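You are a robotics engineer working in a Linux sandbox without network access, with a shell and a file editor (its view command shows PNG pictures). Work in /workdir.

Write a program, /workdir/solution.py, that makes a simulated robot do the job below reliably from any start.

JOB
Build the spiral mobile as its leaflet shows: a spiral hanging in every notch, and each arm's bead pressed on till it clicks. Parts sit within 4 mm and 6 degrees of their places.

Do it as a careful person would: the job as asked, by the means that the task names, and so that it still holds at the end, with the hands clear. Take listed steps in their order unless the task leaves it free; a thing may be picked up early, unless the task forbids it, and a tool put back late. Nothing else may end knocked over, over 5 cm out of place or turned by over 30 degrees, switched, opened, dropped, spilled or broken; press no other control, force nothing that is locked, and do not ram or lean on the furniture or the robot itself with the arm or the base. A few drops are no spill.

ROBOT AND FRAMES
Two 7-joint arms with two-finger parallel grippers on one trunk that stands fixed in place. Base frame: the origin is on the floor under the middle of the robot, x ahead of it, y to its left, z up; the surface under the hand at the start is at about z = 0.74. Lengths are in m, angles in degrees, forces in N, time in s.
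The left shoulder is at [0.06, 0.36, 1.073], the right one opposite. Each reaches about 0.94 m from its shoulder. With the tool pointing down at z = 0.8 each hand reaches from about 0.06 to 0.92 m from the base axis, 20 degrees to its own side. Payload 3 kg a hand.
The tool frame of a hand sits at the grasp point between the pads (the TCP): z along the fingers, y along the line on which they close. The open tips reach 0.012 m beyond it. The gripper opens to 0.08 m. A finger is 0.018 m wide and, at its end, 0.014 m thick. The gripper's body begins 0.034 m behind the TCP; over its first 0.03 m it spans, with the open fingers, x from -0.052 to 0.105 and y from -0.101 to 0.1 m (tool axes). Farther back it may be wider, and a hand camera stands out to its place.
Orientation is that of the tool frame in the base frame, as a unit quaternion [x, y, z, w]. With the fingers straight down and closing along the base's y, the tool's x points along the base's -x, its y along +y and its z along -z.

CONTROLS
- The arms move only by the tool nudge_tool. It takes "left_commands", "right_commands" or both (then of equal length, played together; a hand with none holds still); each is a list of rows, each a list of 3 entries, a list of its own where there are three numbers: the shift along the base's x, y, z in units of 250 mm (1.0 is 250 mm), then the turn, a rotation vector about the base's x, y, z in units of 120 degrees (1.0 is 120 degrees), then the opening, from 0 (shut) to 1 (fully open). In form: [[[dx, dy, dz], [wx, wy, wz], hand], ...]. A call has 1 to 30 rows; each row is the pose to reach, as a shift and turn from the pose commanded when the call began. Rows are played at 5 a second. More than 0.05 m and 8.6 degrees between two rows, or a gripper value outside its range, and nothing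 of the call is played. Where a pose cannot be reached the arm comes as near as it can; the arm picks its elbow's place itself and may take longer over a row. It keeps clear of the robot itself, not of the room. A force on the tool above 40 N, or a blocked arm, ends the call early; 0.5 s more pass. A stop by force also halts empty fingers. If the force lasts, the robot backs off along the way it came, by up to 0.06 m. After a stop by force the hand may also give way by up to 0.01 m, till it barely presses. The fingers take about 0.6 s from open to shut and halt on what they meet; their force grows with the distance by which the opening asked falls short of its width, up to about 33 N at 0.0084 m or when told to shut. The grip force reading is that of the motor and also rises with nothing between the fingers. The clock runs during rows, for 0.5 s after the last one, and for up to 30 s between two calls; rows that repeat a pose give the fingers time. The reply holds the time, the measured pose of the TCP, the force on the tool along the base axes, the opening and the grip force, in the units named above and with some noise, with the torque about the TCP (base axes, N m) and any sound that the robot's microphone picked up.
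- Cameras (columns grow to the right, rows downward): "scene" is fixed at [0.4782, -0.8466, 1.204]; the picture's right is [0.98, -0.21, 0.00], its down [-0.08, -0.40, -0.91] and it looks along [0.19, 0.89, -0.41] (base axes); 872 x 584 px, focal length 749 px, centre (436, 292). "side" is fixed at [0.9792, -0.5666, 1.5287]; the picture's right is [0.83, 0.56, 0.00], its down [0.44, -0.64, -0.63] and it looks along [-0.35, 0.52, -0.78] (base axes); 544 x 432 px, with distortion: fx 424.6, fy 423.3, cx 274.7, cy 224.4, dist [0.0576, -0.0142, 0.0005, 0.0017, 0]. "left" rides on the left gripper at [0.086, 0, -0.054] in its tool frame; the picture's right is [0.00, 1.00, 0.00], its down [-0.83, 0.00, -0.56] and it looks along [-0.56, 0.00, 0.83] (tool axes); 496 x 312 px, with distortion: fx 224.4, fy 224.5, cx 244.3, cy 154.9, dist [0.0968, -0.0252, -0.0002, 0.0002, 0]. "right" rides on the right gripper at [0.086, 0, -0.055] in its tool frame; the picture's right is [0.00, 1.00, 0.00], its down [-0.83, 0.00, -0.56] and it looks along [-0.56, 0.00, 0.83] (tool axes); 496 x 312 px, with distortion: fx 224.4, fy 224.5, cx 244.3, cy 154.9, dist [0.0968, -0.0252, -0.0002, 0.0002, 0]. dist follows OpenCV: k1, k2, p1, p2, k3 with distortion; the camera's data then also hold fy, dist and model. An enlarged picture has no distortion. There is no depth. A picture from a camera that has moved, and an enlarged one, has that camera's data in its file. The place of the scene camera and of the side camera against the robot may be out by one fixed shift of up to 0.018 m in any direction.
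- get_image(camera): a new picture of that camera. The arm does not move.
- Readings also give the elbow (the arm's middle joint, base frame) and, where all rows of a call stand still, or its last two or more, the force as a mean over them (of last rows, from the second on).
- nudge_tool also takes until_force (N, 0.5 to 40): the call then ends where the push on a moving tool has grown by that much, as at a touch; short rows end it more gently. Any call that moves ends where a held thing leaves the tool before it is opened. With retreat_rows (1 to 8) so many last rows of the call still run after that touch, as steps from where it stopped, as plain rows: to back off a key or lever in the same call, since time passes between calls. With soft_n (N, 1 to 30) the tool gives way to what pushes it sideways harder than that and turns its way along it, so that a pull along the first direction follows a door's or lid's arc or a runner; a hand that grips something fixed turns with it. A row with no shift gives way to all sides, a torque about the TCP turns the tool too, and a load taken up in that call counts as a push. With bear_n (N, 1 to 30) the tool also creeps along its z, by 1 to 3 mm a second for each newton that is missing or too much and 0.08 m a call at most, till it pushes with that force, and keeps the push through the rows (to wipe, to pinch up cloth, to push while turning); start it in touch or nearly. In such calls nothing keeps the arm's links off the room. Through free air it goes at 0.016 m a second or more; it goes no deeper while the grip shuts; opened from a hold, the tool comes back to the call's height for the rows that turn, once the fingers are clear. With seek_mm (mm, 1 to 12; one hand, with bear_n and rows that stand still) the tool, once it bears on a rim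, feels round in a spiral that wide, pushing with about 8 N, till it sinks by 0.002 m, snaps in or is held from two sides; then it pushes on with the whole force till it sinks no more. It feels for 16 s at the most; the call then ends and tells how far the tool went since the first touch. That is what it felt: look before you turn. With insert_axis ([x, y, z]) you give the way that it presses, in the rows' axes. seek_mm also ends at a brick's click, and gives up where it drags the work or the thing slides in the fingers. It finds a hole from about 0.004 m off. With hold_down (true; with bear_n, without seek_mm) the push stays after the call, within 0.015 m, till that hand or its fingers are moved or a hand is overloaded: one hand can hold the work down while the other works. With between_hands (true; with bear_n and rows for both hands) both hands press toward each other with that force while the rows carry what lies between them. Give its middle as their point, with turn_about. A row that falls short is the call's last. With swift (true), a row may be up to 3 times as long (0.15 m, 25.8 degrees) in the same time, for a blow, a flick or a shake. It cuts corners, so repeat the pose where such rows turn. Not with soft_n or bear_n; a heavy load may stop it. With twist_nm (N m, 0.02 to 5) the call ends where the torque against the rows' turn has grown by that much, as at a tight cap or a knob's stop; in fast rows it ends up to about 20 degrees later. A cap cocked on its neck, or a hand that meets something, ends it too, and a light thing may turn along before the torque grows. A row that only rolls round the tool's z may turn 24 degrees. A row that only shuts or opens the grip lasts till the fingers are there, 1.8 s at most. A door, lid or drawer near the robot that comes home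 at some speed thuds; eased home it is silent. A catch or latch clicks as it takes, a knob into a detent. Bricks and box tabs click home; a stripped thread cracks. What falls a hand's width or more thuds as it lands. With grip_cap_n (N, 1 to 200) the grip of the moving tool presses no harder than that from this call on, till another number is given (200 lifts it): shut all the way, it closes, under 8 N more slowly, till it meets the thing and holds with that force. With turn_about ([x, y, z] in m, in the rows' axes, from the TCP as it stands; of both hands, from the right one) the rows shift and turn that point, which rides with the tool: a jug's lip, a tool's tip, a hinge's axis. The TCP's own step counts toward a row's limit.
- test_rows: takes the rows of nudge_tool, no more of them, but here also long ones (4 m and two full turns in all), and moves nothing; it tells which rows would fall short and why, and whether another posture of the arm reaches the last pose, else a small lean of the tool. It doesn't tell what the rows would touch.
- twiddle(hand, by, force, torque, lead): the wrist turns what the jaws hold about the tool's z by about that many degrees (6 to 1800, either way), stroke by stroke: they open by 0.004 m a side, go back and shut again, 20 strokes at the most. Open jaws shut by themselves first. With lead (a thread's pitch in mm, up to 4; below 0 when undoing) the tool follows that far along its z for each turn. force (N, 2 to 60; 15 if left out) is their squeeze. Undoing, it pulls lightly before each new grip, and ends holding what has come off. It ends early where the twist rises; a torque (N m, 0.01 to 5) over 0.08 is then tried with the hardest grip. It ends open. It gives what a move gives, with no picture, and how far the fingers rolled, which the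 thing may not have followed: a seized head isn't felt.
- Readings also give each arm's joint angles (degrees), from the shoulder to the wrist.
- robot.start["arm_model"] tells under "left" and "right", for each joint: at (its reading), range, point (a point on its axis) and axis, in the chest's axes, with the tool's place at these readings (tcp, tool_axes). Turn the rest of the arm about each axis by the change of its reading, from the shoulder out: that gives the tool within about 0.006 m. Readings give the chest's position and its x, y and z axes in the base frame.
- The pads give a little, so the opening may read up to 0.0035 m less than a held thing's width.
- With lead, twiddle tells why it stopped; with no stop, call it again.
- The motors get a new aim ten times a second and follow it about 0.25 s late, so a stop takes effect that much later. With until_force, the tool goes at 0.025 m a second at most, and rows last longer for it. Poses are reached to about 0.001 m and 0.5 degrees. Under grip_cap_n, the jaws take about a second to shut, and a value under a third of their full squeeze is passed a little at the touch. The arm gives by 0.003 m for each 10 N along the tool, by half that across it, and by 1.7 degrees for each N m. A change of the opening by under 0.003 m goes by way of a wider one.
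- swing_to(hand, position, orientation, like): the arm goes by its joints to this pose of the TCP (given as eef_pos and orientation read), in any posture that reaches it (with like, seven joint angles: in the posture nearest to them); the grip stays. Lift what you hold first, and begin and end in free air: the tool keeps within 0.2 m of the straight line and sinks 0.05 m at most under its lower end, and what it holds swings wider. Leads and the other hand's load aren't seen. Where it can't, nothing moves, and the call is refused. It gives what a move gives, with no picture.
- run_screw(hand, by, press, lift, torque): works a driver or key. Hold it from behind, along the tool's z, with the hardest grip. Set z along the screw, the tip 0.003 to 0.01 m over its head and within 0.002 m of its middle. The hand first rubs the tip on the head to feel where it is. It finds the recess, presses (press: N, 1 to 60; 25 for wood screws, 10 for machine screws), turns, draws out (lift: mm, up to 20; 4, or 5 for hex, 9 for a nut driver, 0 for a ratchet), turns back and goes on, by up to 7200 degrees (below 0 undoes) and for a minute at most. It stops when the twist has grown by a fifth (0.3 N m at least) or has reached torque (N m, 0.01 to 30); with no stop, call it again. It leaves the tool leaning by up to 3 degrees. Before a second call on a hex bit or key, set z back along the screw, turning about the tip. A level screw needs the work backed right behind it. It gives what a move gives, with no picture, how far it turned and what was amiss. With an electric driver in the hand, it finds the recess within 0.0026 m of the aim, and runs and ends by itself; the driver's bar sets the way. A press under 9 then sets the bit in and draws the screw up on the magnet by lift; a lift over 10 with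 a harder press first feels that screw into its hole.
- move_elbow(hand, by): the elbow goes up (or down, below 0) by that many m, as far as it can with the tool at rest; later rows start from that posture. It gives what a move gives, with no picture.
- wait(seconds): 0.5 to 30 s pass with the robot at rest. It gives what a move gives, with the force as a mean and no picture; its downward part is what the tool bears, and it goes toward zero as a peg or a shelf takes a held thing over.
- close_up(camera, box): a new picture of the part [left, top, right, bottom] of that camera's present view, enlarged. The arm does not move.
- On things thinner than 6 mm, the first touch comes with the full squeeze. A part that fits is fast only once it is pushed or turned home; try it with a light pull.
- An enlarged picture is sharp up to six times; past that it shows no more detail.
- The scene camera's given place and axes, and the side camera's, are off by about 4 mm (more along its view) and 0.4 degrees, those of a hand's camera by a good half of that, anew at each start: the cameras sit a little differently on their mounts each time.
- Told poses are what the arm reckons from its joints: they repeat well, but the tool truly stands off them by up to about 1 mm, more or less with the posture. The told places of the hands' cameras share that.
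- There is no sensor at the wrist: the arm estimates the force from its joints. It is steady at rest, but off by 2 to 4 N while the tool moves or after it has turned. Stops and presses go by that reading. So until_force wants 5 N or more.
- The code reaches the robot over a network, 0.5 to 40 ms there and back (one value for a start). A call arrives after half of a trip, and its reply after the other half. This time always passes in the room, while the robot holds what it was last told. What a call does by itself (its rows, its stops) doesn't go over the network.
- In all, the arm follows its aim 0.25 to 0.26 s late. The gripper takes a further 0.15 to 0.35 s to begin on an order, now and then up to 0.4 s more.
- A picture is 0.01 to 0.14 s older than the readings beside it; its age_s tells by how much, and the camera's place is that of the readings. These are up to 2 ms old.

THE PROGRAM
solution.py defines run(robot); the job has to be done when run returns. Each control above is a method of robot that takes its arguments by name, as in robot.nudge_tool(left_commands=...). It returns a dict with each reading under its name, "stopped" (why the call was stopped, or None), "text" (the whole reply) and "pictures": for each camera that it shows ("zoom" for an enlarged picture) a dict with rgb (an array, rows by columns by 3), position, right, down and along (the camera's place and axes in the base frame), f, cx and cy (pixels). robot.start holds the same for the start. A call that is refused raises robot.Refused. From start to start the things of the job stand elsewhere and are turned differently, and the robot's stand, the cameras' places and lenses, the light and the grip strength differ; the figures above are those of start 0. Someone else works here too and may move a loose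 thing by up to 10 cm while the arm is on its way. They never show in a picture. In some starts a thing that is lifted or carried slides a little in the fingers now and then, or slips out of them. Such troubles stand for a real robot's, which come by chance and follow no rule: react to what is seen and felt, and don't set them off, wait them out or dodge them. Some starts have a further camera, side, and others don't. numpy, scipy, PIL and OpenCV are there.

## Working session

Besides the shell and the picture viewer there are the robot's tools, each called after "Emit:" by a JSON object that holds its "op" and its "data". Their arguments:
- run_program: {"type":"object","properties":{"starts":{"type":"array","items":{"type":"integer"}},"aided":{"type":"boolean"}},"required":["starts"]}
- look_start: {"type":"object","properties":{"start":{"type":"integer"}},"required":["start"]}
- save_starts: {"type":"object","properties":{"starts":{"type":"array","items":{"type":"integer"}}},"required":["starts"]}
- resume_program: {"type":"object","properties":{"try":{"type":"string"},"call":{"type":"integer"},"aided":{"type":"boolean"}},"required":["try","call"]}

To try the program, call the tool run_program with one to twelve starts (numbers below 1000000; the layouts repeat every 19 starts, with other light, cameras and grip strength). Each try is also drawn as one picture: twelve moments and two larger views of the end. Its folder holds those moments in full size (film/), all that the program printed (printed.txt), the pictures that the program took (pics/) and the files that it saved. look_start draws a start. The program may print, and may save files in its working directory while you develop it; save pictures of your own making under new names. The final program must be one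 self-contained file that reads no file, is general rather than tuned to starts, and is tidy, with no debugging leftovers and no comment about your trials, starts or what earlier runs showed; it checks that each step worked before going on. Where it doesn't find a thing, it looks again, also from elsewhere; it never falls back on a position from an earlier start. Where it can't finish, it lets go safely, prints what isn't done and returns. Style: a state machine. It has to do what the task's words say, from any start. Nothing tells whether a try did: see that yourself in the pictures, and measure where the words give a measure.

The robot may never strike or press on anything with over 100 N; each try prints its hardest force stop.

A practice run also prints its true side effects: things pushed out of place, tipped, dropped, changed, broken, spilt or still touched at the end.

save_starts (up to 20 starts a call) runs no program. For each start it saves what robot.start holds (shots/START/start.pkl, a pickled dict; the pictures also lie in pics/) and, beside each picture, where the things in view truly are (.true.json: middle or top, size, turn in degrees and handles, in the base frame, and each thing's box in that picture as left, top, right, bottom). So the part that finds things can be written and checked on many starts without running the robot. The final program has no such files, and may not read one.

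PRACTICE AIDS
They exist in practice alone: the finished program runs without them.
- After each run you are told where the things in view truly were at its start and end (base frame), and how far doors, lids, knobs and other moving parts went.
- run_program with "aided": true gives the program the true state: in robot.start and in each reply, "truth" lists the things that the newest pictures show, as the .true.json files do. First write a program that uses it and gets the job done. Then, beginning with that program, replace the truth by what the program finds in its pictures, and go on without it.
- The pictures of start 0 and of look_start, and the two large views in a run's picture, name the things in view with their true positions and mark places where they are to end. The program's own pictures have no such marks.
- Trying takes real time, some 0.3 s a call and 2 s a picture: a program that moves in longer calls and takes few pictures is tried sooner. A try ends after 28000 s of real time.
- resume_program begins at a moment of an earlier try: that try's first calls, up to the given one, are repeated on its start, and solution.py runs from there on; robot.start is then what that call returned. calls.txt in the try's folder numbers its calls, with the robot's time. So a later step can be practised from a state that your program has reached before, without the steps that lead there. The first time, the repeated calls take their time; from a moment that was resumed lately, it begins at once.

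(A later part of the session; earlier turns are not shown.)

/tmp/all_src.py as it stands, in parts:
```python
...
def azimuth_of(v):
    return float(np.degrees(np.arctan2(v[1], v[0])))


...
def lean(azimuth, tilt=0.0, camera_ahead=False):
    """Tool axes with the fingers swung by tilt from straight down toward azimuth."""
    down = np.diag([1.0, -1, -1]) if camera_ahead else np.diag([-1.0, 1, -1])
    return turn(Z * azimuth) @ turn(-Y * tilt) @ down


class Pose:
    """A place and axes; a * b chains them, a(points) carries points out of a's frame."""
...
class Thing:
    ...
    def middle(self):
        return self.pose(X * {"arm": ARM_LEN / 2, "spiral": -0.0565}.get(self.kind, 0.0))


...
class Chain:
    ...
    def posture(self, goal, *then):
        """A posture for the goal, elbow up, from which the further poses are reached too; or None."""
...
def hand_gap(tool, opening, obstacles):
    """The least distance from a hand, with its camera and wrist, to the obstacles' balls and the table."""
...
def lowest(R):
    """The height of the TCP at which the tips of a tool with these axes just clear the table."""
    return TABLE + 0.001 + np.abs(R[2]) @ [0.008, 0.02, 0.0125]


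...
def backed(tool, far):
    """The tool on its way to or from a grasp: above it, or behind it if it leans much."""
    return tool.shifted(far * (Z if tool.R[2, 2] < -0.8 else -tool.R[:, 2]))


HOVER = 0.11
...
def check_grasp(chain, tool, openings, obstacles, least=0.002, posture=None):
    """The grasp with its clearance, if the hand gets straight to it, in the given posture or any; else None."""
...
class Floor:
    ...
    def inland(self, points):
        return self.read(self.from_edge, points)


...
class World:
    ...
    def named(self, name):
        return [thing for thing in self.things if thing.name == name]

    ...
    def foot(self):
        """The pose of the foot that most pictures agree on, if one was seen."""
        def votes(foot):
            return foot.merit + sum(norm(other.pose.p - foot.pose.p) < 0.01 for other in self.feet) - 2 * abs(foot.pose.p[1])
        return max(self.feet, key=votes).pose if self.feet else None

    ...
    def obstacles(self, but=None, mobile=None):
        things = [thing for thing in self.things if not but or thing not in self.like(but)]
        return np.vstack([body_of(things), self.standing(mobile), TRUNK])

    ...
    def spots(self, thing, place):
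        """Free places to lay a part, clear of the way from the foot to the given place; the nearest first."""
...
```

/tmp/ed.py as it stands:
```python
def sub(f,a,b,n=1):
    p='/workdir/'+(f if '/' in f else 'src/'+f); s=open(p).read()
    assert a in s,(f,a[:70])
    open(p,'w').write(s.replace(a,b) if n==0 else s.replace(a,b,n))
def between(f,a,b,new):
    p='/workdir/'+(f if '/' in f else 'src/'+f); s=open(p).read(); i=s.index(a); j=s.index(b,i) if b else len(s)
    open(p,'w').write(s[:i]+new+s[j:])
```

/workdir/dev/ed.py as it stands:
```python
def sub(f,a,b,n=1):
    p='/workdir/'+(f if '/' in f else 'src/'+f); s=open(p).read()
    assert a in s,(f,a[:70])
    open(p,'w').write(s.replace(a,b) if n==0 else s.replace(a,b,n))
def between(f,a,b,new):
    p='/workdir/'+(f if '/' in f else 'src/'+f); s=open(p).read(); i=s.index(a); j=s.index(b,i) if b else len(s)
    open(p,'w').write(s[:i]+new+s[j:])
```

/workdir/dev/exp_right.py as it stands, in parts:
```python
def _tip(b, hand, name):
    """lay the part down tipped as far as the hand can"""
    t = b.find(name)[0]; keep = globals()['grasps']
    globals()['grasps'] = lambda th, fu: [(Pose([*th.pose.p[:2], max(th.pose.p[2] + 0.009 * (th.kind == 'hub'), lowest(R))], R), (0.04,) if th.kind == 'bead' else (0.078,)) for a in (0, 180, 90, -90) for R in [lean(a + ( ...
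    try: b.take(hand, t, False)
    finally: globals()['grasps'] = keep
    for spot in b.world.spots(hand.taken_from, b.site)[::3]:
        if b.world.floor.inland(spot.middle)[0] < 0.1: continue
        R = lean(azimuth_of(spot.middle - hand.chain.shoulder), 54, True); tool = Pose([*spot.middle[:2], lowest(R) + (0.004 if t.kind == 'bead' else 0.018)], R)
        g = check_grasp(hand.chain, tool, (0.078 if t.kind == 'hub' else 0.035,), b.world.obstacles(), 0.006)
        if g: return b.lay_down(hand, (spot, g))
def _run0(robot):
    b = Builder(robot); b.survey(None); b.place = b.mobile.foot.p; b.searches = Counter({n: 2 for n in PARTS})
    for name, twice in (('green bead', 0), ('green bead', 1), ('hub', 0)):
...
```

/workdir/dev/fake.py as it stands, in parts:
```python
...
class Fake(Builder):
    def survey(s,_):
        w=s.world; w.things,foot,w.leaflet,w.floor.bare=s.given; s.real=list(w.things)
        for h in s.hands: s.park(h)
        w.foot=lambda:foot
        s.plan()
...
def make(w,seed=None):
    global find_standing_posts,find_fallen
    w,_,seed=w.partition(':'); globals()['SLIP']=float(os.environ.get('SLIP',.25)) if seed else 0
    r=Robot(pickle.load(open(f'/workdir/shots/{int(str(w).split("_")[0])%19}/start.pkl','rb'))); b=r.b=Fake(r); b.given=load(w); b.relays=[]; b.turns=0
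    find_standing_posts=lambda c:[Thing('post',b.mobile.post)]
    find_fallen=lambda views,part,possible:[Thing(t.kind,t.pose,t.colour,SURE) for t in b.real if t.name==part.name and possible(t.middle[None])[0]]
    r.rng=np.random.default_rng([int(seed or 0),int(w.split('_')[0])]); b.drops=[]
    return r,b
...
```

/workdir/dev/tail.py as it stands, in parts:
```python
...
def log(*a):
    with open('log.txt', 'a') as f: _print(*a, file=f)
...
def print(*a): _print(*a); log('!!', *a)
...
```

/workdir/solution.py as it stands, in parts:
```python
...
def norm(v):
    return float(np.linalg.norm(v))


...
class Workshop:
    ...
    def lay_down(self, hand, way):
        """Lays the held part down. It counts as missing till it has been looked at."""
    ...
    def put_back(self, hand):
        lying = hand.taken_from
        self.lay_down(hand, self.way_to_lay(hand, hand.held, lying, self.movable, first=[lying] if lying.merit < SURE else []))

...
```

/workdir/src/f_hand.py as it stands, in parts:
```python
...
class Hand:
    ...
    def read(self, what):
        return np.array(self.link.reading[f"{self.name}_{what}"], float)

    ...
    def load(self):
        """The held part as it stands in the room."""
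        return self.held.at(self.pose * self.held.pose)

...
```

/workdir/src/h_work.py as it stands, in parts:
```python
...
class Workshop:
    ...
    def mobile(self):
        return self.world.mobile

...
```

```bash
cd /workdir; sed -n 41,200p runs/035_start24/log.txt | cut -c1-150 | grep -v "swing_to<swing" | head -60; echo; sed -n 34,62p runs/035_start29/log.txt | cut -c1-190
```

```text
[33] t=35 nudge l step<go<take<_tip p=[0.5586, 0.0624, 0.755] F=[-2.7, 1.0, 0.3] o=0.04 q=[43, 37, -14, 126, -28, 3, 61]  
[34] t=38 nudge l grip<take<_tip<_run0 p=[0.5586, 0.0623, 0.7555] F=[-2.5, 0.7, 0.5] o=0.0184 q=[42, 37, -14, 126, -28, 3, 60]  
[35] t=39 nudge l grip<take<_tip<_run0 p=[0.5586, 0.0623, 0.7555] F=[-2.5, 0.6, 0.3] o=0.018 q=[42, 37, -14, 126, -28, 3, 60]  
[36] t=41 nudge l step<go<leaving<take p=[0.5585, 0.062, 0.8052] F=[-1.3, 0.5, -1.3] o=0.018 q=[41, 29, -12, 128, -27, 8, 58]  
DROP green bead 0
DROP result green bead 0 True 0
   fit 2 inspect<_run0 sup=0.85 p=[0.5586 0.0619 0.7973] yaw=-179.8 d=[-0.  -0.1 -0.1] r=[0. 0. 0.] | true bead err=[ 0.6 -0.1 -1.7] yaw=-113.0 tilt=3
== put_back ['left'] real=30
[38] t=42 nudge l step<travel<travel<lay_down p=[0.5585, 0.0621, 0.8656] F=[-1.3, 1.2, -0.8] o=0.018 q=[39, 20, -9, 130, -25, 15, 54]  
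[39] t=43 nudge l glide<cross_to<travel<travel p=[0.5586, 0.0621, 0.8656] F=[-1.3, 1.2, -0.6] o=0.018 q=[38, 20, -8, 130, -25, 15, 54]  
[40] t=48 nudge l step<go<lay_down<put_back p=[0.5587, 0.0627, 0.756] F=[0.0, 0.2, 1.1] o=0.018 q=[43, 37, -14, 126, -27, 3, 60]  
[41] t=49 nudge l grip<lay_down<put_back<_run0 p=[0.5586, 0.0629, 0.7555] F=[0.0, 0.3, 0.8] o=0.036 q=[43, 37, -14, 126, -27, 3, 60]  
[42] t=52 nudge l step<go<leaving<lay_down p=[0.5585, 0.0627, 0.8652] F=[-0.5, -0.2, -0.4] o=0.036 q=[37, 20, -7, 130, -26, 15, 54]  
== search ['green bead'] real=39
[43] t=53 nudge l grip<examine<search<find p=[0.5585, 0.0626, 0.8652] F=[-0.6, -0.1, -0.4] o=0.0799 q=[37, 20, -7, 130, -26, 15, 54]  
   EXAM 3 green bead views=3: [0.559 0.063 0.748] yaw=-180 askew=0 err=[ 0  0 -1] tilt=0
== take ['left', 'green bead', False] real=47
   fit 4 close_in<take<_tip<_run0 sup=0.94 p=[0.5589 0.0624 0.7475] yaw=-180.0 d=[0.  0.3 0. ] r=[0. 0. 0.] | true bead err=[-0.1 -0.6 -1.5] yaw=-113.
[57] t=71 nudge l grip<take<_tip<_run0 p=[0.5587, 0.0627, 0.8657] F=[-0.1, -1.1, 1.0] o=0.04 q=[38, 20, -8, 130, -25, 16, 55]  
[58] t=72 nudge l step<go<take<_tip p=[0.5591, 0.0629, 0.8151] F=[-0.5, -0.2, 0.6] o=0.04 q=[40, 28, -11, 129, -28, 9, 58]  
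[59] t=75 nudge l step<go<take<_tip p=[0.5593, 0.0629, 0.7557] F=[0.1, 0.0, 0.0] o=0.04 q=[42, 37, -13, 125, -28, 3, 60]  
[60] t=78 nudge l grip<take<_tip<_run0 p=[0.559, 0.0626, 0.7557] F=[0.4, -0.6, 0.1] o=0.0184 q=[42, 37, -13, 125, -28, 3, 60]  
[61] t=80 nudge l grip<take<_tip<_run0 p=[0.559, 0.0626, 0.7557] F=[0.4, -0.7, 0.1] o=0.0178 q=[42, 37, -13, 125, -28, 3, 60]  
[62] t=81 nudge l step<go<leaving<take p=[0.5585, 0.0627, 0.8052] F=[0.6, 0.1, -0.5] o=0.0178 q=[41, 29, -12, 128, -27, 8, 58]  
== search ['green bead'] real=55
[63] t=85 nudge l step<travel<travel<visit p=[0.5587, 0.0625, 1.0654] F=[0.5, 0.1, -0.4] o=0.0178 q=[36, -1, -4, 125, -15, 42, 43]  
[64] t=88 nudge l glide<cross_to<travel<travel p=[0.4955, 0.2682, 1.0868] F=[0.3, -1.1, -0.5] o=0.0178 q=[28, -18, -13, 134, -10, 65, 21]  
[65] t=90 swing l swing_to<glide<cross_to<travel p=[0.496, 0.2683, 1.0875] F=[0.6, -0.7, 0.1] o=0.0178 q=[9, -17, 4, 134, -5, 65, 17]  
[66] t=92 nudge l glide<cross_to<travel<travel p=[0.4592, 0.4705, 1.1] F=[1.2, -0.3, -0.3] o=0.0178 q=[-1, -19, -12, 132, -6, 76, -10]  
[67] t=94 swing l swing_to<glide<cross_to<travel p=[0.46, 0.4706, 1.1002] F=[0.8, -0.5, 0.0] o=0.0178 q=[-12, -18, -2, 132, -3, 76, -13]  
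   EXAM 5 green bead views=3: 
DROP trouble green bead no green bead is to be seen
== take ['right', 'hub', False] real=80
   fit 6 close_in<take<_tip<_run0 sup=0.93 p=[ 0.8627 -0.2757  0.762 ] yaw=-12.1 d=[-0.   0.1  0. ] r=[ 0.   0.  -0.2] | true hub err=[-0.3 -0.7  0. ]
[82] t=111 nudge r grip<take<_tip<_run0 p=[0.8622, -0.2773, 0.8815] F=[1.3, -1.5, 0.9] o=0.0799 q=[8, 52, -2, 73, -7, 39, 24]  
[83] t=112 nudge r step<go<take<_tip p=[0.8632, -0.2758, 0.8302] F=[1.6, -1.5, 0.9] o=0.0799 q=[8, 57, -2, 71, -8, 35, 25]  
[84] t=115 nudge r step<go<take<_tip p=[0.8626, -0.2754, 0.7718] F=[1.3, -1.7, -0.1] o=0.0799 q=[8, 64, -2, 67, -7, 32, 25]  
[85] t=116 nudge r grip<take<_tip<_run0 p=[0.8626, -0.2754, 0.7715] F=[-1.5, 0.1, -1.5] o=0.056 q=[8, 64, -2, 67, -7, 32, 25]  
[86] t=118 nudge r step<go<leaving<take p=[0.8626, -0.2757, 0.8204] F=[0.0, -0.9, -3.4] o=0.056 q=[8, 58, -2, 71, -7, 34, 25]  
DROP hub 0
DROP result hub 0 True 0
   fit 7 inspect<_run0 sup=0.94 p=[ 0.8627 -0.2758  0.8112] yaw=-12.1 d=[-0.2 -0.1 -0.6] r=[ 0.  -0.6 -0.1] | true hub err=[-0.3 -0.8  0.2] yaw=-102.0
== put_back ['right'] real=94
[88] t=121 nudge r step<travel<travel<lay_down p=[0.8626, -0.2758, 0.8808] F=[-1.3, 0.6, -1.9] o=0.056 q=[8, 52, -2, 73, -7, 38, 24]  
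[89] t=122 nudge r glide<cross_to<travel<travel p=[0.8624, -0.2757, 0.8804] F=[-2.2, -0.7, -2.8] o=0.056 q=[8, 52, -2, 72, -6, 40, 24]  
[90] t=127 nudge r step<go<lay_down<put_back p=[0.8628, -0.2749, 0.7717] F=[1.2, 0.1, 3.0] o=0.056 q=[8, 64, -2, 67, -7, 33, 25] stopped in row 5 (rig
[91] t=128 nudge r grip<lay_down<put_back<_run0 p=[0.8628, -0.275, 0.7718] F=[1.0, -0.3, 2.4] o=0.074 q=[8, 64, -2, 67, -7, 33, 25]  
[92] t=130 nudge r step<go<leaving<lay_down p=[0.8625, -0.2753, 0.8807] F=[2.3, -0.9, -0.7] o=0.074 q=[8, 52, -2, 72, -6, 39, 24]  
end real 108 calls 92 cpu 11

   mount [-1.6978  1.6977  3.2782] [-0.047   0.0442  0.1497] [1.4111 1.3685 1.2498]
== take ['right', 'green bead', False] real=22
[27] t=31 swing r swing_to<swing<cross_to<travel p=[0.5988, -0.3845, 0.9957] F=[-1.3, -3.1, 0.6] o=0.0799 q=[10, 8, -11, 119, -4, 62, 48]  
[28] t=33 swing r swing_to<swing<cross_to<travel p=[0.6807, -0.2499, 0.8656] F=[-0.4, -2.4, 3.3] o=0.0799 q=[35, 34, -23, 106, -6, 48, 109]  
   fit 1 close_in<take<_tip<_run0 sup=0.90 p=[ 0.6806 -0.2493  0.747 ] yaw=0.0 d=[ 0.1 -0.3  0. ] r=[0. 0. 0.] | true bead err=[ 0.6 -0.3 -2. ] yaw=130.0 tilt=0
[31] t=35 nudge r grip<take<_tip<_run0 p=[0.681, -0.2499, 0.8652] F=[0.2, -2.4, 3.3] o=0.04 q=[35, 34, -23, 106, -6, 48, 109]  
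[32] t=36 nudge r step<go<take<_tip p=[0.6811, -0.249, 0.8155] F=[-0.6, -2.8, 1.2] o=0.04 q=[34, 40, -22, 105, -5, 43, 110]  
[33] t=39 nudge r step<go<take<_tip p=[0.6809, -0.2494, 0.7557] F=[-0.5, 2.1, 0.8] o=0.04 q=[36, 48, -24, 103, 0, 38, 108]  
[34] t=42 nudge r grip<take<_tip<_run0 p=[0.6809, -0.2489, 0.7555] F=[-1.0, -0.1, -0.3] o=0.0196 q=[36, 48, -24, 103, 0, 38, 108]  
[35] t=43 nudge r grip<take<_tip<_run0 p=[0.6809, -0.2489, 0.7555] F=[-1.0, 0.7, -0.3] o=0.0189 q=[36, 48, -24, 103, 0, 38, 108]  
[36] t=45 nudge r step<go<leaving<take p=[0.6803, -0.2494, 0.8058] F=[0.4, 1.9, -0.4] o=0.0189 q=[37, 42, -25, 105, -1, 42, 107]  
DROP green bead 0
== search ['green bead'] real=33
[37] t=49 nudge r step<travel<travel<visit p=[0.6805, -0.25, 1.0653] F=[0.1, 2.5, -0.8] o=0.0189 q=[42, 20, -31, 97, -8, 70, 105]  
[38] t=52 nudge r glide<cross_to<travel<travel p=[0.539, -0.4119, 1.0815] F=[0.7, 1.2, -0.6] o=0.0189 q=[33, -9, -35, 124, -12, 72, 52]  
[39] t=54 swing r swing_to<glide<cross_to<travel p=[0.5391, -0.4121, 1.0813] F=[0.7, 3.8, 0.3] o=0.0189 q=[14, -8, -17, 124, -9, 71, 50]  
[40] t=56 nudge r glide<cross_to<travel<travel p=[0.4602, -0.4702, 1.1001] F=[-0.7, 1.3, -1.0] o=0.0189 q=[14, -21, -26, 132, -11, 77, -6]  
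[41] t=58 swing r swing_to<glide<cross_to<travel p=[0.4592, -0.4703, 1.1] F=[-1.5, 4.9, -0.6] o=0.0189 q=[-15, -19, 0, 132, -2, 76, -14]  
[42] t=61 swing l swing_to<swing<cross_to<travel p=[0.6789, 0.1942, 1.0483] F=[1.3, -1.9, 1.9] o=0.0799 q=[13, 15, 4, 103, -5, 58, -95]  
[43] t=64 swing l swing_to<swing<cross_to<travel p=[0.6341, -0.2041, 0.9178] F=[1.0, -2.6, 2.3] o=0.0799 q=[38, 48, 8, 75, -9, 40, -175]  
[46] t=67 swing l swing_to<swing<cross_to<travel p=[0.6493, -0.1726, 0.8925] F=[0.2, -1.1, 2.3] o=0.0799 q=[31, 48, 12, 82, 34, 31, -54]  
[47] t=71 swing l swing_to<swing<cross_to<travel p=[0.6772, -0.1001, 0.8555] F=[0.0, 2.2, 0.3] o=0.0799 q=[24, 47, 14, 90, 77, 23, 68]  
[50] t=73 swing l swing_to<swing<cross_to<travel p=[0.6343, -0.1466, 0.8386] F=[1.3, 1.5, 0.1] o=0.0799 q=[41, 47, 1, 90, 29, 22, 21]  
[51] t=75 swing l swing_to<swing<cross_to<travel p=[0.5877, -0.1983, 0.8416] F=[1.8, -2.3, 1.8] o=0.0799 q=[55, 48, -10, 90, -22, 20, -23]  
[52] t=77 swing l swing_to<swing<cross_to<travel p=[0.5318, -0.2467, 0.8558] F=[1.3, -4.7, 1.8] o=0.0799 q=[70, 48, -20, 90, -72, 19, -69]  
   EXAM 2 green bead views=3: 
!! no green bead is to be seen
== search ['green bead'] real=56
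[55] t=80 swing l swing_to<swing<cross_to<travel p=[0.6346, -0.2033, 0.9184] F=[1.1, -3.6, 2.1] o=0.0799 q=[38, 48, 9, 75, -10, 40, -175]  
```

```bash
cd /workdir; python3 -c "
import cv2,numpy as np
ims=[cv2.imread(f'runs/035_start24/f00{i}.jpg') for i in (3,5)]+[cv2.imread('runs/035_start29/f002.jpg')]
cv2.imwrite('/tmp/m.png',cv2.resize(np.vstack(ims),None,fx=.75,fy=.75))"; grep -n "def righting" -A42 src/e_plan.py; grep -n "def lies_well" -B14 -A8 src/*.py | cut -d- -f3- | head -50
```

```text
256:def righting(thing, R):
257-    """The turn of a tool with these axes that best rights the part in its fingers, and the tip that remains."""
258-    tilts, start = np.radians(np.arange(-18, 55, 2)), np.arcsin(R[2, 0])
259-    ups = np.c_[np.sin(tilts), 0 * tilts, -np.cos(tilts)] @ R.T @ thing.pose.R
260-    left = np.maximum(askew(thing.kind, ups), 20 if thing.kind in ("bead", "hub") else 0)
261-    best = np.argmin(left + np.abs(tilts - start))
262-    return turn(R[:, 1] * np.degrees(tilts[best] - start)), left[best]
263-
264-
265-def grasps(thing, for_use):
266-    """Ways to take a lying part, best first, as (tool pose, openings): to build it in, or merely to move it."""
267-    pose, yaw, well, ways = thing.pose, thing.pose.yaw, lies_well(thing), []
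268-
269-    def add(point, azimuths, tilts, ahead, openings, cost=0.0, rise=0.0):
270-        for azimuth, tilt in product(azimuths, tilts):
271-            R = lean(azimuth, tilt, ahead)
272-            height = max(point[2] + rise, lowest(R))
273-            back = heading(azimuth) * (height - point[2]) / 2 * (tilt > 36)
274-            effort = cost + abs(tilt - tilts[0]) / 10 + abs(wrap(azimuth)) / 150
275-            effort += 0 if well else max(righting(thing, R)[1], 35 * (thing.kind in ("bead", "hub"))) / 3
276-            ways.append((effort, Pose([*(point - back)[:2], height], R), openings))
277-
278-    if for_use and not well:
279-        return []
280-    if thing.kind == "post":
281-        for along, shift in product((pose.R[:, 2], -pose.R[:, 2]), (0.0, -0.015, 0.015, -0.03)):
282-            point, azimuths = pose.p + along * shift, [azimuth_of(along)]
283-            if for_use:
284-                add(point, azimuths, (35, 28, 20), True, (0.04, 0.03), abs(shift) * 60)
285-            else:
286-                add(point, azimuths, (0, 10, 18), False, (0.04, 0.03), abs(shift) * 60)
287-                add(point + along * shift, azimuths, (0, 20), True, (0.04, 0.03), abs(shift) * 120 + 2)
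288-    elif thing.kind == "hub":
289-        azimuths = [azimuth_of(side) + 90 * way for side in pose.R.T[:2] if abs(side[2]) < 0.5 for way in (1, -1)]
290-        add(pose.p, azimuths, (0, 8, 15, 22), False, (0.078, 0.068), 0.0, 0.009)
291-        add(pose.p, azimuths, (0, 8, 15, 22) if well else (20, 36, 52), True, (0.078, 0.068), 1.0, 0.009 * well)
292-    elif thing.kind == "arm":
293-        tilts = (15, 8, 0, 20) if well and pose.p[2] > TABLE + ARM_LIES / 2 else (0, 8)
294-        add(pose(X * 0.0505), [yaw], tilts, False, (0.024, 0.018), rise=0.0025)
295-        for along, ahead in () if for_use else product((0.06, 0.045, 0.085, 0.1, 0.018, 0.113), (False, True)):
296-            add(pose(X * along), [yaw, yaw + 180], (0, 15, 30)[:2 + ahead], ahead, (0.024, 0.018, 0.014),
297-                1 + abs(along - 0.06) * 60 + ahead, 0.0035)
298-    elif thing.kind == "spiral":
    return TABLE + 0.001 + np.abs(R[2]) @ [0.008, 0.02, 0.0125]


def askew(kind, up):
    """By how many degrees a part is tipped, given the room's upward direction in its own axes."""
    if kind in ("bead", "hub"):
        return np.degrees(np.arccos(np.clip(up[..., 2], -1, 1)))
    return np.degrees(np.abs(np.arcsin(np.clip(up[..., 2 if kind == "post" else 0], -1, 1))))


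def roll_of(spiral):
    return wrap(np.degrees(np.arctan2(*spiral.pose.R[2, 1:])), 180)


src/e_plan.py:249:def lies_well(thing):
    """Whether a part lies in the posture in which it is taken for building in."""
    if thing.kind == "spiral" and abs(roll_of(thing)) > 13:
        return False
    return askew(thing.kind, thing.pose.R[2]) < {"bead": 40, "hub": 15, "spiral": 6}.get(thing.kind, 3.5)


def righting(thing, R):
    """The turn of a tool with these axes that best rights the part in its fingers, and the tip that remains."""
```

```bash
cd /workdir; sed -n 298,350p src/e_plan.py; cat dev/fk.sh; sed -n 1,40p dev/stuck.py
```

```text
    elif thing.kind == "spiral":
        if for_use:
            add(pose(-X * 0.045), [yaw], (0, 5, 10), True, (0.046, 0.04, 0.035))
        for back, ahead in () if for_use else product((0.07, 0.09, 0.05, 0.11, 0.122), (True, False)):
            add(pose(-X * back), [yaw, yaw + 180], (0, 10, 20, 28, 45)[:4 + ahead], ahead, (0.046, 0.04, 0.035),
                abs(back - 0.07) * 30 + 0.5 * (not ahead))
    else:
        add(pose.p, np.arange(0, 360, 30), (0,), True, (0.04, 0.03))
        add(pose.p, np.arange(0, 360, 30), (0, 8, 15), False, (0.04, 0.03), 0.3)
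        if not for_use:
            add(pose.p, np.arange(-120, 121, 15), (22, 30, 42, 52), True, (0.04, 0.03, 0.025), 2.5)
    return [way[1:] for way in sorted(ways, key=lambda way: way[0])]


def backed(tool, far):
    """The tool on its way to or from a grasp: above it, or behind it if it leans much."""
    return tool.shifted(far * (Z if tool.R[2, 2] < -0.8 else -tool.R[:, 2]))


HOVER = 0.11
Grasp = namedtuple("Grasp", "tool opening posture gap")


def check_grasp(chain, tool, openings, obstacles, least=0.002, posture=None):
    """The grasp with its clearance, if the hand gets straight to it, in the given posture or any; else None."""
    gaps = [hand_gap(tool, opening, obstacles) for opening in openings]
    opening, gap = next(way for way in zip(openings, gaps) if way[1] > min(0.004, max(gaps) - 0.001))
    hover = backed(tool, HOVER)
    for height in np.arange(0.02, 0.22, 0.02):
        if gap < least:
            return None
        gap = min(gap, hand_gap(backed(tool, height), opening, obstacles))
    first = chain.posture(hover, tool) if posture is None else chain.solve(hover, posture)
    if first is None or gap < least:
        return None
    best, best_gap = None, least
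    for q in chain.swung(first) if posture is None else [first]:
        low = chain.solve(tool, q)
        if low is None or best_gap > 0.02:
            break
        arm_gap = min(links_gap(chain.links(between)[1], obstacles) for between in np.linspace(low, q, 3))
        if arm_gap > best_gap:
            best, best_gap = q, arm_gap
    return None if best is None else Grasp(tool, opening, best, min(gap, best_gap))


def best_grasp(chain, thing, for_use, obstacles, accept=lambda tool: True):
    """The first grasp with ample clearance, or else the clearest one."""
    best = None
    for tool, openings in grasps(thing, for_use):
        grasp = check_grasp(chain, tool, openings, obstacles, best.gap + 0.002 if best else 0.002)
        if grasp and accept(tool):
            best = grasp
#!/bin/bash
# fk.sh worlds... : two at a time
cd /workdir; export OMP_NUM_THREADS=1 OPENBLAS_NUM_THREADS=1; printf "%s\n" "$@" | xargs -P2 -I{} sh -c 'timeout ${T:-120} python3 dev/fake.py {} > /tmp/fk_{}.txt 2>&1 || echo " TIMEOUT" >> /tmp/fk_{}.txt'; for w in "$@"; do cut -c1-${C:-420} /tmp/fk_$w.txt; done
# stuck.py W:seed name : why a part can't be got at in the fake's end state
import sys; args=sys.argv[1:]; sys.argv=sys.argv[:1]
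exec(open('/workdir/dev/fake.py').read().replace("if __name__=='__main__':","if 0:"))
def restore(w):
    r,b=make(w); d=pickle.load(open(f'/tmp/end_{w}.pkl','rb')); b.survey(None)
    b.world.things=[Thing(k,Pose(p,R),c,m) for k,p,R,c,m in d['things']]; b.real=list(b.world.things); b.place=d['place']
    p,post,yaw,arms,sp,be=d['mobile']; m=Mobile(flat(p))
    if post: m=m.turned(yaw or 0); m.hub=m.hub if yaw is not None else None
    m.arms,m.spirals,m.beads=arms,sp,be; b.world.mobile=m; return r,b
if __name__=='__main__':
  for w,name in zip(args[::2],args[1::2]):
    r,b=restore(w); m=b.mobile
    for t in b.world.named(name):
        if t.merit<SURE and len(b.world.named(name))>1: continue
        print(w,name,'rel',(t.middle-m.foot.p).round(3),'yaw',round(t.pose.yaw),'askew',round(askew(t.kind,t.pose.R[2])),'foot',m.foot.p.round(2),'arms',m.arms,'gap foot',round(gap_between(body_of([t]),body_of(m.parts()[:1])),3),'near',[(o.name,round(g,3)) for o in b.world.things+[b.world.leaflet] if o is not t and (g:=gap_between(body_of([t]),body_of([o])))<.03])
        for h in b.hands:
            way=b.best_take([h],[t],False,anyhow,b.yaws_aside())
            print('  ',h.name,way and (way[2],round(way[3].gap,4),way[3].tool.R[:,2].round(2)),end=' ')
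            if way:
                held=as_held(t,way[3].tool)
                print('lay',[bool(b.way_to_lay(h,held,t.at(way[3].tool*held.pose),s)) for s in (b.usable,b.movable)],'spots',len(b.world.spots(t,b.site)),end='')
            else:
                O=b.world.obstacles(t); print('best hand gaps',sorted([round(max(hand_gap(tool,o,O) for o in os_),4) for tool,os_ in grasps(t,False)])[::-1][:5],end='')
            print()
```

```bash
cd /workdir; grep -n "def hand_gap" -A16 src/*.py | cut -d- -f3-; cat > /tmp/t.py <<'E'
import sys; sys.argv=sys.argv[:1]
exec(open('/workdir/dev/fake.py').read().replace("if __name__=='__main__':","if 0:"))
r,b=make('5'); b.survey(None); b.place=b.mobile.foot.p
t=b.world.named('green bead')[0]; hand=b.left
sp=b.world.spots(t,b.site); print(len(sp))
for spot in sp[::3][:12]:
    R = lean(azimuth_of(spot.middle - hand.chain.shoulder), 54, True); tool = Pose([*spot.middle[:2], lowest(R) + 0.004], R)
    print(spot.middle, b.world.floor.inland(spot.middle), hand_gap(tool,0.035,b.world.obstacles()), hand.chain.posture(backed(tool,HOVER),tool), bool(check_grasp(hand.chain, tool, (0.035,), b.world.obstacles(), 0.006)))
E
python3 /tmp/t.py 2>&1 | tail -14 | cut -c1-200
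```

```text
src/e_plan.py:129:def hand_gap(tool, opening, obstacles):
    """The least distance from a hand, with its camera and wrist, to the obstacles' balls and the table."""
    gap = min(tool(middle)[2] - np.abs(tool.R[2] @ R) @ half for middle, half, R in HAND_BLOCKS) - TABLE
    local = carried(tool.inverse(), obstacles)
    local = local[np.linalg.norm(local[:, :3] + Z * 0.14, axis=1) - local[:, 3] < 0.25]
    if not len(local):
        return min(gap, 0.1)
    for middle, half, R in HAND_BLOCKS:
        outside = np.maximum(np.abs((local[:, :3] - middle) @ R) - half, 0)
        gap = min(gap, np.min(np.linalg.norm(outside, axis=1) - local[:, 3]))
    x, y, z = np.abs(local[:, :1]), np.abs(local[:, 1:2]) - opening / 2, local[:, 2:3]
    outside = np.sqrt(np.maximum(x - 0.0095, 0) ** 2 + (y - np.clip(y, *FINGER.T[:2])) ** 2 + (z - np.clip(z, *FINGER.T[2:])) ** 2)
    return min(gap, np.min(outside - local[:, 3:]), gap_between(WRIST, local))


def links_gap(links, obstacles):
    """The same for the arm from the elbow on, less a margin for its own choice of posture."""
152
[0.5   0.08  0.747] [0.105] 7.036457924329727e-05 None False
[0.48  0.08  0.747] [0.085] -0.001655011224910576 None False
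[0.52  0.14  0.747] [0.125] -0.008715929555331662 None False
[0.5   0.14  0.747] [0.105] -0.00820196134952985 None False
[0.52  0.16  0.747] [0.125] -0.008001297807155004 None False
[0.46  0.12  0.747] [0.065] -0.005852027819298115 None False
[0.44  0.06  0.747] [0.0461] 0.012384236548916627 None False
[0.44  0.1   0.747] [0.045] -0.005025845721816687 None False
[ 0.46  -0.02   0.747] [0.065] 0.012384236548916627 None False
[0.44  0.    0.747] [0.045] 0.012384236548916627 None False
[0.44  0.14  0.747] [0.045] 0.010603252037194236 None False
[ 0.44  -0.04   0.747] [0.045] 0.012384236548916627 None False
```

```bash
cd /workdir; python3 - <<'E'
exec(open('dev/ed.py').read())
sub('dev/exp_right.py',"""    for spot in b.world.spots(hand.taken_from, b.site)[::3]:
        if b.world.floor.inland(spot.middle)[0] < 0.1: continue
        R = lean(azimuth_of(spot.middle - hand.chain.shoulder), 54, True);""","""    for spot, az in product(b.world.spots(hand.taken_from, b.site)[::2], (0, 45, -45, 90, -90)):
        if b.world.floor.inland(spot.middle)[0] < 0.1: continue
        R = lean(azimuth_of(spot.middle - hand.chain.shoulder) + az, 54, True);""")
sub('dev/exp_right.py',"""        if g: return b.lay_down(hand, (spot, g))
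""","""        if g: return b.lay_down(hand, (spot, g))
    log('DROP no spot'); b.put_back(hand)
""")
E
cat > /tmp/t.py <<'E'
import sys; sys.argv=sys.argv[:1]
exec(open('/workdir/dev/fake.py').read().replace("if __name__=='__main__':","if 0:"))
for w in ('5','10'):
  r,b=make(w); b.survey(None); b.place=b.mobile.foot.p
  for name in ('green bead','hub'):
    t=b.world.named(name)[0]; hand=min(b.hands, key=lambda h: norm(t.middle - h.chain.shoulder))
    for spot, az in product(b.world.spots(t, b.site)[::2], (0, 45, -45, 90, -90)):
        if b.world.floor.inland(spot.middle)[0] < 0.1: continue
        R = lean(azimuth_of(spot.middle - hand.chain.shoulder) + az, 54, True); tool = Pose([*spot.middle[:2], lowest(R) + (0.004 if t.kind == 'bead' else 0.018)], R)
        g = check_grasp(hand.chain, tool, (0.078 if t.kind == 'hub' else 0.035,), b.world.obstacles(t), 0.006)
        if g: print(w,name,hand.name,spot.middle,az); break
    else: print(w,name,'none')
E
python3 /tmp/t.py 2>&1 | tail -14 | cut -c1-200; cat src/*.py dev/tail.py dev/exp_right.py > solution.py
```

```text
5 green bead left [0.5   0.08  0.747] -45
5 hub right [ 0.78  -0.22   0.762] 45
10 green bead right [ 0.68  -0.24   0.747] -45
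10 hub right [ 0.66  -0.32   0.762] 45
```

Emit:
{"op": "run_program", "data": {"starts": [24,29], "aided": true}}

```text
start 24: the program ran to its end; ended at 529 s after 307 calls; force stops 0; side effects: none; picture: runs/036_start24/film.png
truly, at the start (base frame, m): mobile foot middle [0.687, 0.073, 0.755], turned 177.0 degrees; mobile post middle [0.587, -0.067, 0.749], turned -97.0 degrees; mobile hub middle [0.863, -0.275, 0.762], turned -102.0 degrees; mobile arm middle [0.574, -0.17, 0.76], turned -58.0 degrees; mobile spiral middle [0.534, 0.213, 0.754], turned -83.0 degrees; mobile spiral middle [0.692, 0.348, 0.754], turned -90.0 degrees; mobile arm middle [0.592, -0.2, 0.76], turned -58.0 degrees; mobile spiral middle [0.701, 0.297, 0.754], turned -91.0 degrees; mobile spiral middle [0.508, 0.289, 0.754], turned -85.0 degrees; mobile arm middle [0.611, -0.231, 0.76], turned -58.0 degrees; mobile spiral middle [0.503, 0.358, 0.754], turned -91.0 degrees; mobile spiral middle [0.699, 0.22, 0.754], turned -90.0 degrees; mobile arm middle [0.63, -0.262, 0.76], turned -58.0 degrees; mobile spiral middle [0.745, 0.43, 0.754], turned -74.0 degrees; mobile spiral middle [0.509, 0.433, 0.754], turned -90.0 degrees; end bead middle [0.559, 0.061, 0.749], turned -104.0 degrees
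truly, at the end (base frame, m): mobile foot middle [0.687, 0.073, 0.755], turned 177.0 degrees; mobile post middle [0.587, -0.067, 0.749], turned -97.0 degrees; mobile hub middle [0.76, -0.2, 0.762], turned -124.0 degrees; mobile arm middle [0.574, -0.17, 0.76], turned -58.0 degrees; mobile spiral middle [0.534, 0.213, 0.754], turned -83.0 degrees; mobile spiral middle [0.692, 0.348, 0.754], turned -90.0 degrees; mobile arm middle [0.592, -0.2, 0.76], turned -58.0 degrees; mobile spiral middle [0.701, 0.297, 0.754], turned -91.0 degrees; mobile spiral middle [0.508, 0.289, 0.754], turned -85.0 degrees; mobile arm middle [0.611, -0.231, 0.76], turned -58.0 degrees; mobile spiral middle [0.503, 0.358, 0.754], turned -91.0 degrees; mobile spiral middle [0.699, 0.22, 0.754], turned -90.0 degrees; mobile arm middle [0.63, -0.262, 0.76], turned -58.0 degrees; mobile spiral middle [0.745, 0.43, 0.754], turned -74.0 degrees; mobile spiral middle [0.509, 0.433, 0.754], turned -90.0 degrees; end bead middle [0.5, 0.12, 0.749], turned -10.0 degrees

start 29: the program ran to its end; ended at 516 s after 301 calls; force stops 0; side effects: none; picture: runs/036_start29/film.png
truly, at the start (base frame, m): mobile foot middle [0.794, -0.049, 0.755], turned 84.0 degrees; mobile post middle [0.779, -0.169, 0.749], turned -78.0 degrees; mobile hub middle [0.658, -0.322, 0.762], turned 20.0 degrees; mobile arm middle [0.809, -0.25, 0.76], turned -105.0 degrees; mobile spiral middle [0.612, 0.126, 0.754], turned -97.0 degrees; mobile spiral middle [0.814, 0.247, 0.754], turned -85.0 degrees; mobile arm middle [0.8, -0.285, 0.76], turned -105.0 degrees; mobile spiral middle [0.799, 0.186, 0.754], turned -90.0 degrees; mobile spiral middle [0.605, 0.201, 0.754], turned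 -91.0 degrees; mobile arm middle [0.791, -0.32, 0.76], turned -105.0 degrees; mobile spiral middle [0.644, 0.263, 0.754], turned -88.0 degrees; mobile spiral middle [0.807, 0.132, 0.754], turned -88.0 degrees; mobile arm middle [0.782, -0.355, 0.76], turned -105.0 degrees; mobile spiral middle [0.824, 0.336, 0.754], turned -102.0 degrees; mobile spiral middle [0.646, 0.359, 0.754], turned -70.0 degrees; end bead middle [0.68, -0.249, 0.749], turned 130.0 degrees
truly, at the end (base frame, m): mobile foot middle [0.794, -0.049, 0.755], turned 84.0 degrees; mobile post middle [0.779, -0.169, 0.749], turned -78.0 degrees; mobile hub middle [0.66, -0.261, 0.762], turned -87.0 degrees; mobile arm middle [0.809, -0.25, 0.76], turned -105.0 degrees; mobile spiral middle [0.612, 0.126, 0.754], turned -97.0 degrees; mobile spiral middle [0.814, 0.247, 0.754], turned -85.0 degrees; mobile arm middle [0.8, -0.285, 0.76], turned -105.0 degrees; mobile spiral middle [0.799, 0.186, 0.754], turned -90.0 degrees; mobile spiral middle [0.605, 0.201, 0.754], turned -91.0 degrees; mobile arm middle [0.791, -0.32, 0.76], turned -105.0 degrees; mobile spiral middle [0.644, 0.263, 0.754], turned -88.0 degrees; mobile spiral middle [0.807, 0.132, 0.754], turned -88.0 degrees; mobile arm middle [0.782, -0.355, 0.76], turned -105.0 degrees; mobile spiral middle [0.824, 0.336, 0.754], turned -102.0 degrees; mobile spiral middle [0.646, 0.359, 0.754], turned -70.0 degrees; end bead middle [0.62, -0.14, 0.749], turned 48.0 degrees
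```

```bash
cd /workdir; for d in runs/036_*; do echo == $d; grep -E "DROP|EXAM|!!|fit .* inspect" $d/log.txt | cut -c1-190 | head -40; done
```

```text
== runs/036_start24
DROP green bead 0
   EXAM 2 green bead views=3: [0.5   0.085 0.75 ] yaw=90 askew=145 err=[0 0 1] tilt=143
   EXAM 4 green bead views=3: [0.516 0.08  0.75 ] yaw=-30 askew=175 err=[0 0 1] tilt=180
   EXAM 6 green bead views=3: [0.501 0.103 0.749] yaw=174 askew=125 err=[1 0 0] tilt=121
   EXAM 8 green bead views=3: [0.476 0.12  0.749] yaw=-180 askew=0 err=[ 0  0 -2] tilt=47
DROP result green bead 3 True 187
   fit 10 inspect<_run0 sup=0.81 p=[0.4759 0.1205 0.7996] yaw=0.2 d=[-0.  -0.  -0.1] r=[0. 0. 0.] | true bead err=[-0.1 -0.5 -1.4] yaw=31.0 tilt=48
   EXAM 11 green bead views=3: [0.479 0.12  0.75 ] yaw=-180 askew=0 err=[-1  0 -1] tilt=47
   EXAM 13 green bead views=3: [0.512 0.116 0.749] yaw=18 askew=90 err=[ 1  0 -1] tilt=87
DROP green bead 1
   EXAM 15 green bead views=3: [0.504 0.12  0.747] yaw=-180 askew=0 err=[ 0  0 -2] tilt=0
DROP result green bead 0 True 36
   fit 17 inspect<_run0 sup=0.91 p=[0.5039 0.1191 0.797 ] yaw=0.1 d=[-0.  -0.  -0.1] r=[0. 0. 0.] | true bead err=[ 0.9  0.1 -2. ] yaw=-10.0 tilt=0
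DROP hub 0
   EXAM 19 hub views=3: [ 0.779 -0.221  0.768] yaw=124 askew=90 err=[0 0 0] tilt=90
   EXAM 21 hub views=3: [ 0.756 -0.202  0.762] yaw=55 askew=1 err=[0 0 0] tilt=0
DROP result hub 1 True 77
   fit 23 inspect<_run0 sup=0.95 p=[ 0.7556 -0.2019  0.8122] yaw=55.2 d=[ 0.1 -0.   0.2] r=[ 0.3 -1.6  0. ] | true hub err=[-0.4  0.1  0.2] yaw=-125.0 tilt=1
== runs/036_start29
DROP green bead 0
   EXAM 2 green bead views=3: [ 0.682 -0.246  0.75 ] yaw=-36 askew=90 err=[ 2 -1  1] tilt=90
   EXAM 4 green bead views=3: [ 0.618 -0.17   0.748] yaw=-180 askew=0 err=[ 1  0 -1] tilt=0
DROP result green bead 1 True 88
   fit 6 inspect<_run0 sup=0.94 p=[ 0.6175 -0.1696  0.7978] yaw=0.1 d=[-0.  -0.   0.1] r=[0. 0. 0.] | true bead err=[ 0.5  0.4 -1.2] yaw=95.0 tilt=0
!! SLIP the green bead slipped out of the left hand step<go<lay_down<put_back [ 0.6189 -0.1601  0.7979]
DROP trouble green bead the green bead slipped out of the left hand
   EXAM 7 green bead views=3: [ 0.621 -0.16   0.748] yaw=-180 askew=0 err=[ 1  1 -1] tilt=0
   EXAM 9 green bead views=3: [ 0.624 -0.136  0.75 ] yaw=66 askew=85 err=[1 1 0] tilt=87
DROP green bead 1
   EXAM 11 green bead views=3: [ 0.618 -0.143  0.75 ] yaw=-48 askew=90 err=[1 0 0] tilt=87
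   EXAM 13 green bead views=3: [ 0.612 -0.142  0.748] yaw=-180 askew=0 err=[ 0  1 -1] tilt=0
DROP result green bead 1 True 90
   fit 15 inspect<_run0 sup=0.86 p=[ 0.6123 -0.1426  0.7975] yaw=0.1 d=[-0.  -0.   0.7] r=[0. 0. 0.] | true bead err=[ 0.3  0.4 -1.5] yaw=48.0 tilt=0
DROP hub 0
   EXAM 17 hub views=3: [ 0.663 -0.317  0.768] yaw=-29 askew=90 err=[0 0 0] tilt=90
!! the fingers missed the hub
   EXAM 19 hub views=3: [ 0.661 -0.257  0.768] yaw=-115 askew=90 err=[0 0 0] tilt=90
   EXAM 21 hub views=3: [ 0.659 -0.248  0.762] yaw=4 askew=1 err=[0 0 0] tilt=0
DROP result hub 2 True 104
   fit 23 inspect<_run0 sup=0.96 p=[ 0.6588 -0.2482  0.812 ] yaw=3.6 d=[ 0.3  0.1 -0.4] r=[ 0.2  0.  -0. ] | true hub err=[-0.2 -0.2  1. ] yaw=-87.0 tilt=1
```

```bash
cd /workdir; sed -n 75,136p src/d_lost.py; grep -n "def bead_outline" -A14 src/c_shapes.py | cut -d- -f2-; grep -n "def fit_bead" -A14 src/*.py | cut -d- -f3-; cat dev/tex.py
```

```text
        if score < 0.25:
            return
        yield score, middle, way
        for view, image in zip(views, images):
            blank(image, view, balls(middle + np.outer(np.linspace(-1, 1, 30) * (half - radius), way), 1.2 * radius))


def postures(kind, middle, way):
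    """The poses that a part can have along a rod, with how far (m, degrees) each may be off."""
    for ahead in (way, -way):
        side = unit(np.cross(Z, ahead))
        rod = Pose(middle, np.c_[ahead, side, np.cross(ahead, side)])
        if kind == "spiral":
            yield from ((rod * Pose(X * 0.078, turn(X * roll)), 0.0055, (20, 4, 0)) for roll in (0, 45, 90, -45))
        elif kind == "arm":
            yield rod * Pose(-X * 0.065), (0.004, 0.002, 0.002), (0, 2, 1.5)
    if kind == "post":
        yield from ((rod * Pose(R=turn(X * roll) @ turn(-Y * 90)), (0.003, 0.003, 0.005), (2, 2, 12)) for roll in (0, 30, -30))
    elif kind == "hub":
        for tip, yaws in ((0, 90), (90, 360), (180, 90)):
            yield from ((flat(middle, yaw) * Pose(R=turn(Y * tip)), 0.006, 8) for yaw in range(0, yaws, 30))
    elif kind == "bead":
        yield Pose(middle), (0.002, 0.002, 0.003), 0


def hole_of(bead, views):
    """Which way a bead's hole faces: it shows as a dark dot, or from the side as a missing cap; unseen, it is below."""
    holes = np.array([turn(Z * azimuth) @ turn(-Y * tilt) @ -Z for tilt in range(45, 181, 5) for azimuth in range(0, 360, 6)])
    flats = unit(np.cross(holes, [0.3, 0.5, 0.1]))
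    rims = np.array([circle(hole * BEAD_LIES, u, np.cross(hole, u), 0.004, np.arange(0, 360, 45))[0] for hole, u in zip(holes, flats)])
    scores = np.zeros(len(holes))
    for view in views:
        eye = unit(view.pose.p - bead.pose.p)
        facing = holes @ eye
        dot = view.sample(view.project(bead.pose.p + holes[:, None] * BEAD_LIES)).max(2)[:, 0]
        rim = np.percentile(view.sample(view.project(bead.pose.p + rims)).max(2), 25, axis=1)
        outward, sideways = unit(holes - np.outer(facing, eye)), unit(np.cross(holes, eye))
        caps = bead.pose.p + outward[:, None] * 0.0087 + sideways[:, None] * np.array([[-0.002], [0], [0.002]])
        cap = view.sample(view.project(caps), evidence(view, bead)).mean(1)
        seen = view.shows(bead.pose.p) and not screened(bead.pose.p, view.pose.p, view.screens)[0]
        scores += seen * ((facing > 0.25) * 2 * (0.85 - dot / (rim + 1)) - np.clip(1 - np.abs(facing) / 0.3, 0, 1) * 0.6 * cap)
    return holes[np.argmax(scores)] if scores.max() > 0.35 else -Z


def find_fallen(views, part, possible):
    """The parts like this one that lie in these views from several sides, in whatever posture."""
    for score, middle, way in find_rods(views, part, possible):
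        fits = [part.at(guess).fitted(shift, angle, views) for guess, shift, angle in postures(part.kind, middle, way)]
        pose, support = max(fits, key=lambda found: found[1])
        in_view = any(view.shows(extent(part.at(pose))).mean() >= 0.7 for view in views)
        if support < 0.35 or support + score < (1.35 if part.kind == "bead" else 1.1) or not in_view:
            continue
        if part.kind == "spiral":
            ahead = unit(pose.p - middle)
            side = unit(np.cross(pose.R[:, 2] * np.sign(pose.R[2, 2]), ahead))
            pose = Pose(pose.p, np.c_[ahead, side, np.cross(ahead, side)])
        elif part.kind == "bead":
            hole = hole_of(part.at(pose), views)
            pose = flat(pose.p, azimuth_of(hole)) * Pose(R=turn(-Y * np.degrees(np.arccos(np.clip(-hole[2], -1, 1)))))
        yield Thing(part.kind, pose, part.colour, SURE)


80:def bead_outline(eye, colour, radius=BEAD_R):
    far = norm(eye)
    u = unit(np.cross(eye, [0.3, 0.5, 0.1]))
    points, along, out = circle(eye * (radius / far) ** 2, u, unit(np.cross(eye, u)),
                                radius * np.sqrt(1 - (radius / far) ** 2), np.arange(0, 360, 5))
    tint = np.r_[np.array(TINTS[colour]) + DARK, 1.5 * DARK]
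    return edge(points, along, -out, tint, points[:, 2] > -BEAD_LIES + 0.001)


def fit_bead(bead, shift, views, pivot=None):
    """The like of fit_pose for a bead, whose shaded rim makes it seem larger or smaller from camera to camera."""
    pivot = pivot or bead.pose

    def outline(x, view):
        return placed(lambda eye: bead_outline(eye, bead.colour, BEAD_R + x[6]), bead.pose, pivot)(x[:6], view)
src/c_shapes.py:89:def fit_bead(bead, shift, views, pivot=None):
    """The like of fit_pose for a bead, whose shaded rim makes it seem larger or smaller from camera to camera."""
    pivot = pivot or bead.pose

    def outline(x, view):
        return placed(lambda eye: bead_outline(eye, bead.colour, BEAD_R + x[6]), bead.pose, pivot)(x[:6], view)
    x, support = fit(outline, [*shift, 0, 0, 0, 0.0003], views)
    return bead.pose.shifted(pivot.R @ x[:3]), support


def leaflet_outline(eye):
    """The lines of the leaflet's printed grid."""
    rows = [line_edge(Y * y + CARD_UP * 0.012, Y * y + CARD_UP * 0.19, Y, DARK, 20) for y in (-0.201, -0.067, 0.067, 0.201)]
    rows += [line_edge(CARD_UP * up - Y * 0.2, CARD_UP * up + Y * 0.2, CARD_UP, DARK, 30) for up in (0.011, 0.098, 0.186)]
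    return np.vstack(rows)
# tex.py glob : scores of the fallen-part finder on saved examine views
import sys,glob; exec(open('/workdir/dev/lib.py').read())
def unpack(d):
    v=View.__new__(View); v.rgb=d['rgb'].astype('f4'); v.pose=Pose(d['p'],d['R']); v.f=d['f']; v.centre=d['c']; v.covered=d['covered']; v.screens=d['screens']; v.size=np.array(v.rgb.shape[1::-1],float); v.tool=Pose(*d['tool']); v.smooth=cv2.GaussianBlur(v.rgb,(0,0),1.0); return v
if __name__=='__main__':
  for f in sorted(sum([glob.glob('/workdir/runs/'+g) for g in sys.argv[1:]],[])):
    d=pickle.load(open(f,'rb')); views=[unpack(v) for v in d['views']]; *c,k=d['name'].split(); part=Thing(k,Pose(),*c); out=[]
    for score,middle,way in find_rods(views,part,lambda p:np.linalg.norm((p-d['at'])[:,:2],axis=1)<RODS[k][0]+.045):
        pose,sup=max([part.at(g).fitted(s,a,views) for g,s,a in postures(k,middle,way)],key=lambda x:x[1])
        out.append(f'{score:.2f}/{sup:.2f}')
        if len(out)>2: break
    print(f[14:],d['name'],*out)
```

```bash
cd /workdir; python3 -c "
import cv2,numpy as np,pickle
rows=[]
for f in ('runs/036_start24/ex008.pkl','runs/036_start24/ex011.pkl','runs/036_start24/ex015.pkl','runs/032_start22/ex010.pkl'):
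    d=pickle.load(open(f,'rb')); t=[x for x in d['truth'] if 'bead' in x['name']]; c=np.array(t[0]['centre']); print(t[0]['tilt'],t[0]['yaw'],c); row=[]
    for v in d['views']:
        l=v['R'].T@(c-v['p']); u=l[:2]/l[2]*v['f']+v['c']; im=np.clip(v['rgb'].astype('f4'),0,None); im=(np.clip(im/np.percentile(im,99.5),0,1)**.7*255).astype('u1')[...,::-1]
        row.append(cv2.resize(cv2.getRectSubPix(im,(90,90),tuple(map(float,u))),(225,225),interpolation=cv2.INTER_CUBIC)); print('  ',np.round((v['p']-c),2),round(v['f']))
    rows.append(np.hstack(row))
cv2.imwrite('/tmp/m.png',np.vstack(rows))"
```

```text
47 31.0 [0.476 0.12  0.751]
   [ 0.   -0.    0.25] 699
   [0.14 0.   0.21] 717
   [-0.13 -0.    0.21] 714
47 29.0 [0.48  0.12  0.751]
   [ 0.   -0.    0.25] 698
   [0.14 0.   0.21] 717
   [-0.13 -0.    0.21] 713
0 -10.0 [0.504 0.12  0.749]
   [ 0.   -0.    0.25] 698
   [0.14 0.   0.21] 683
   [-0.13  0.    0.21] 715
47 -134.0 [ 0.544 -0.223  0.751]
   [0.   0.   0.25] 699
   [0.14 0.   0.21] 706
   [-0.14 -0.    0.21] 704
```

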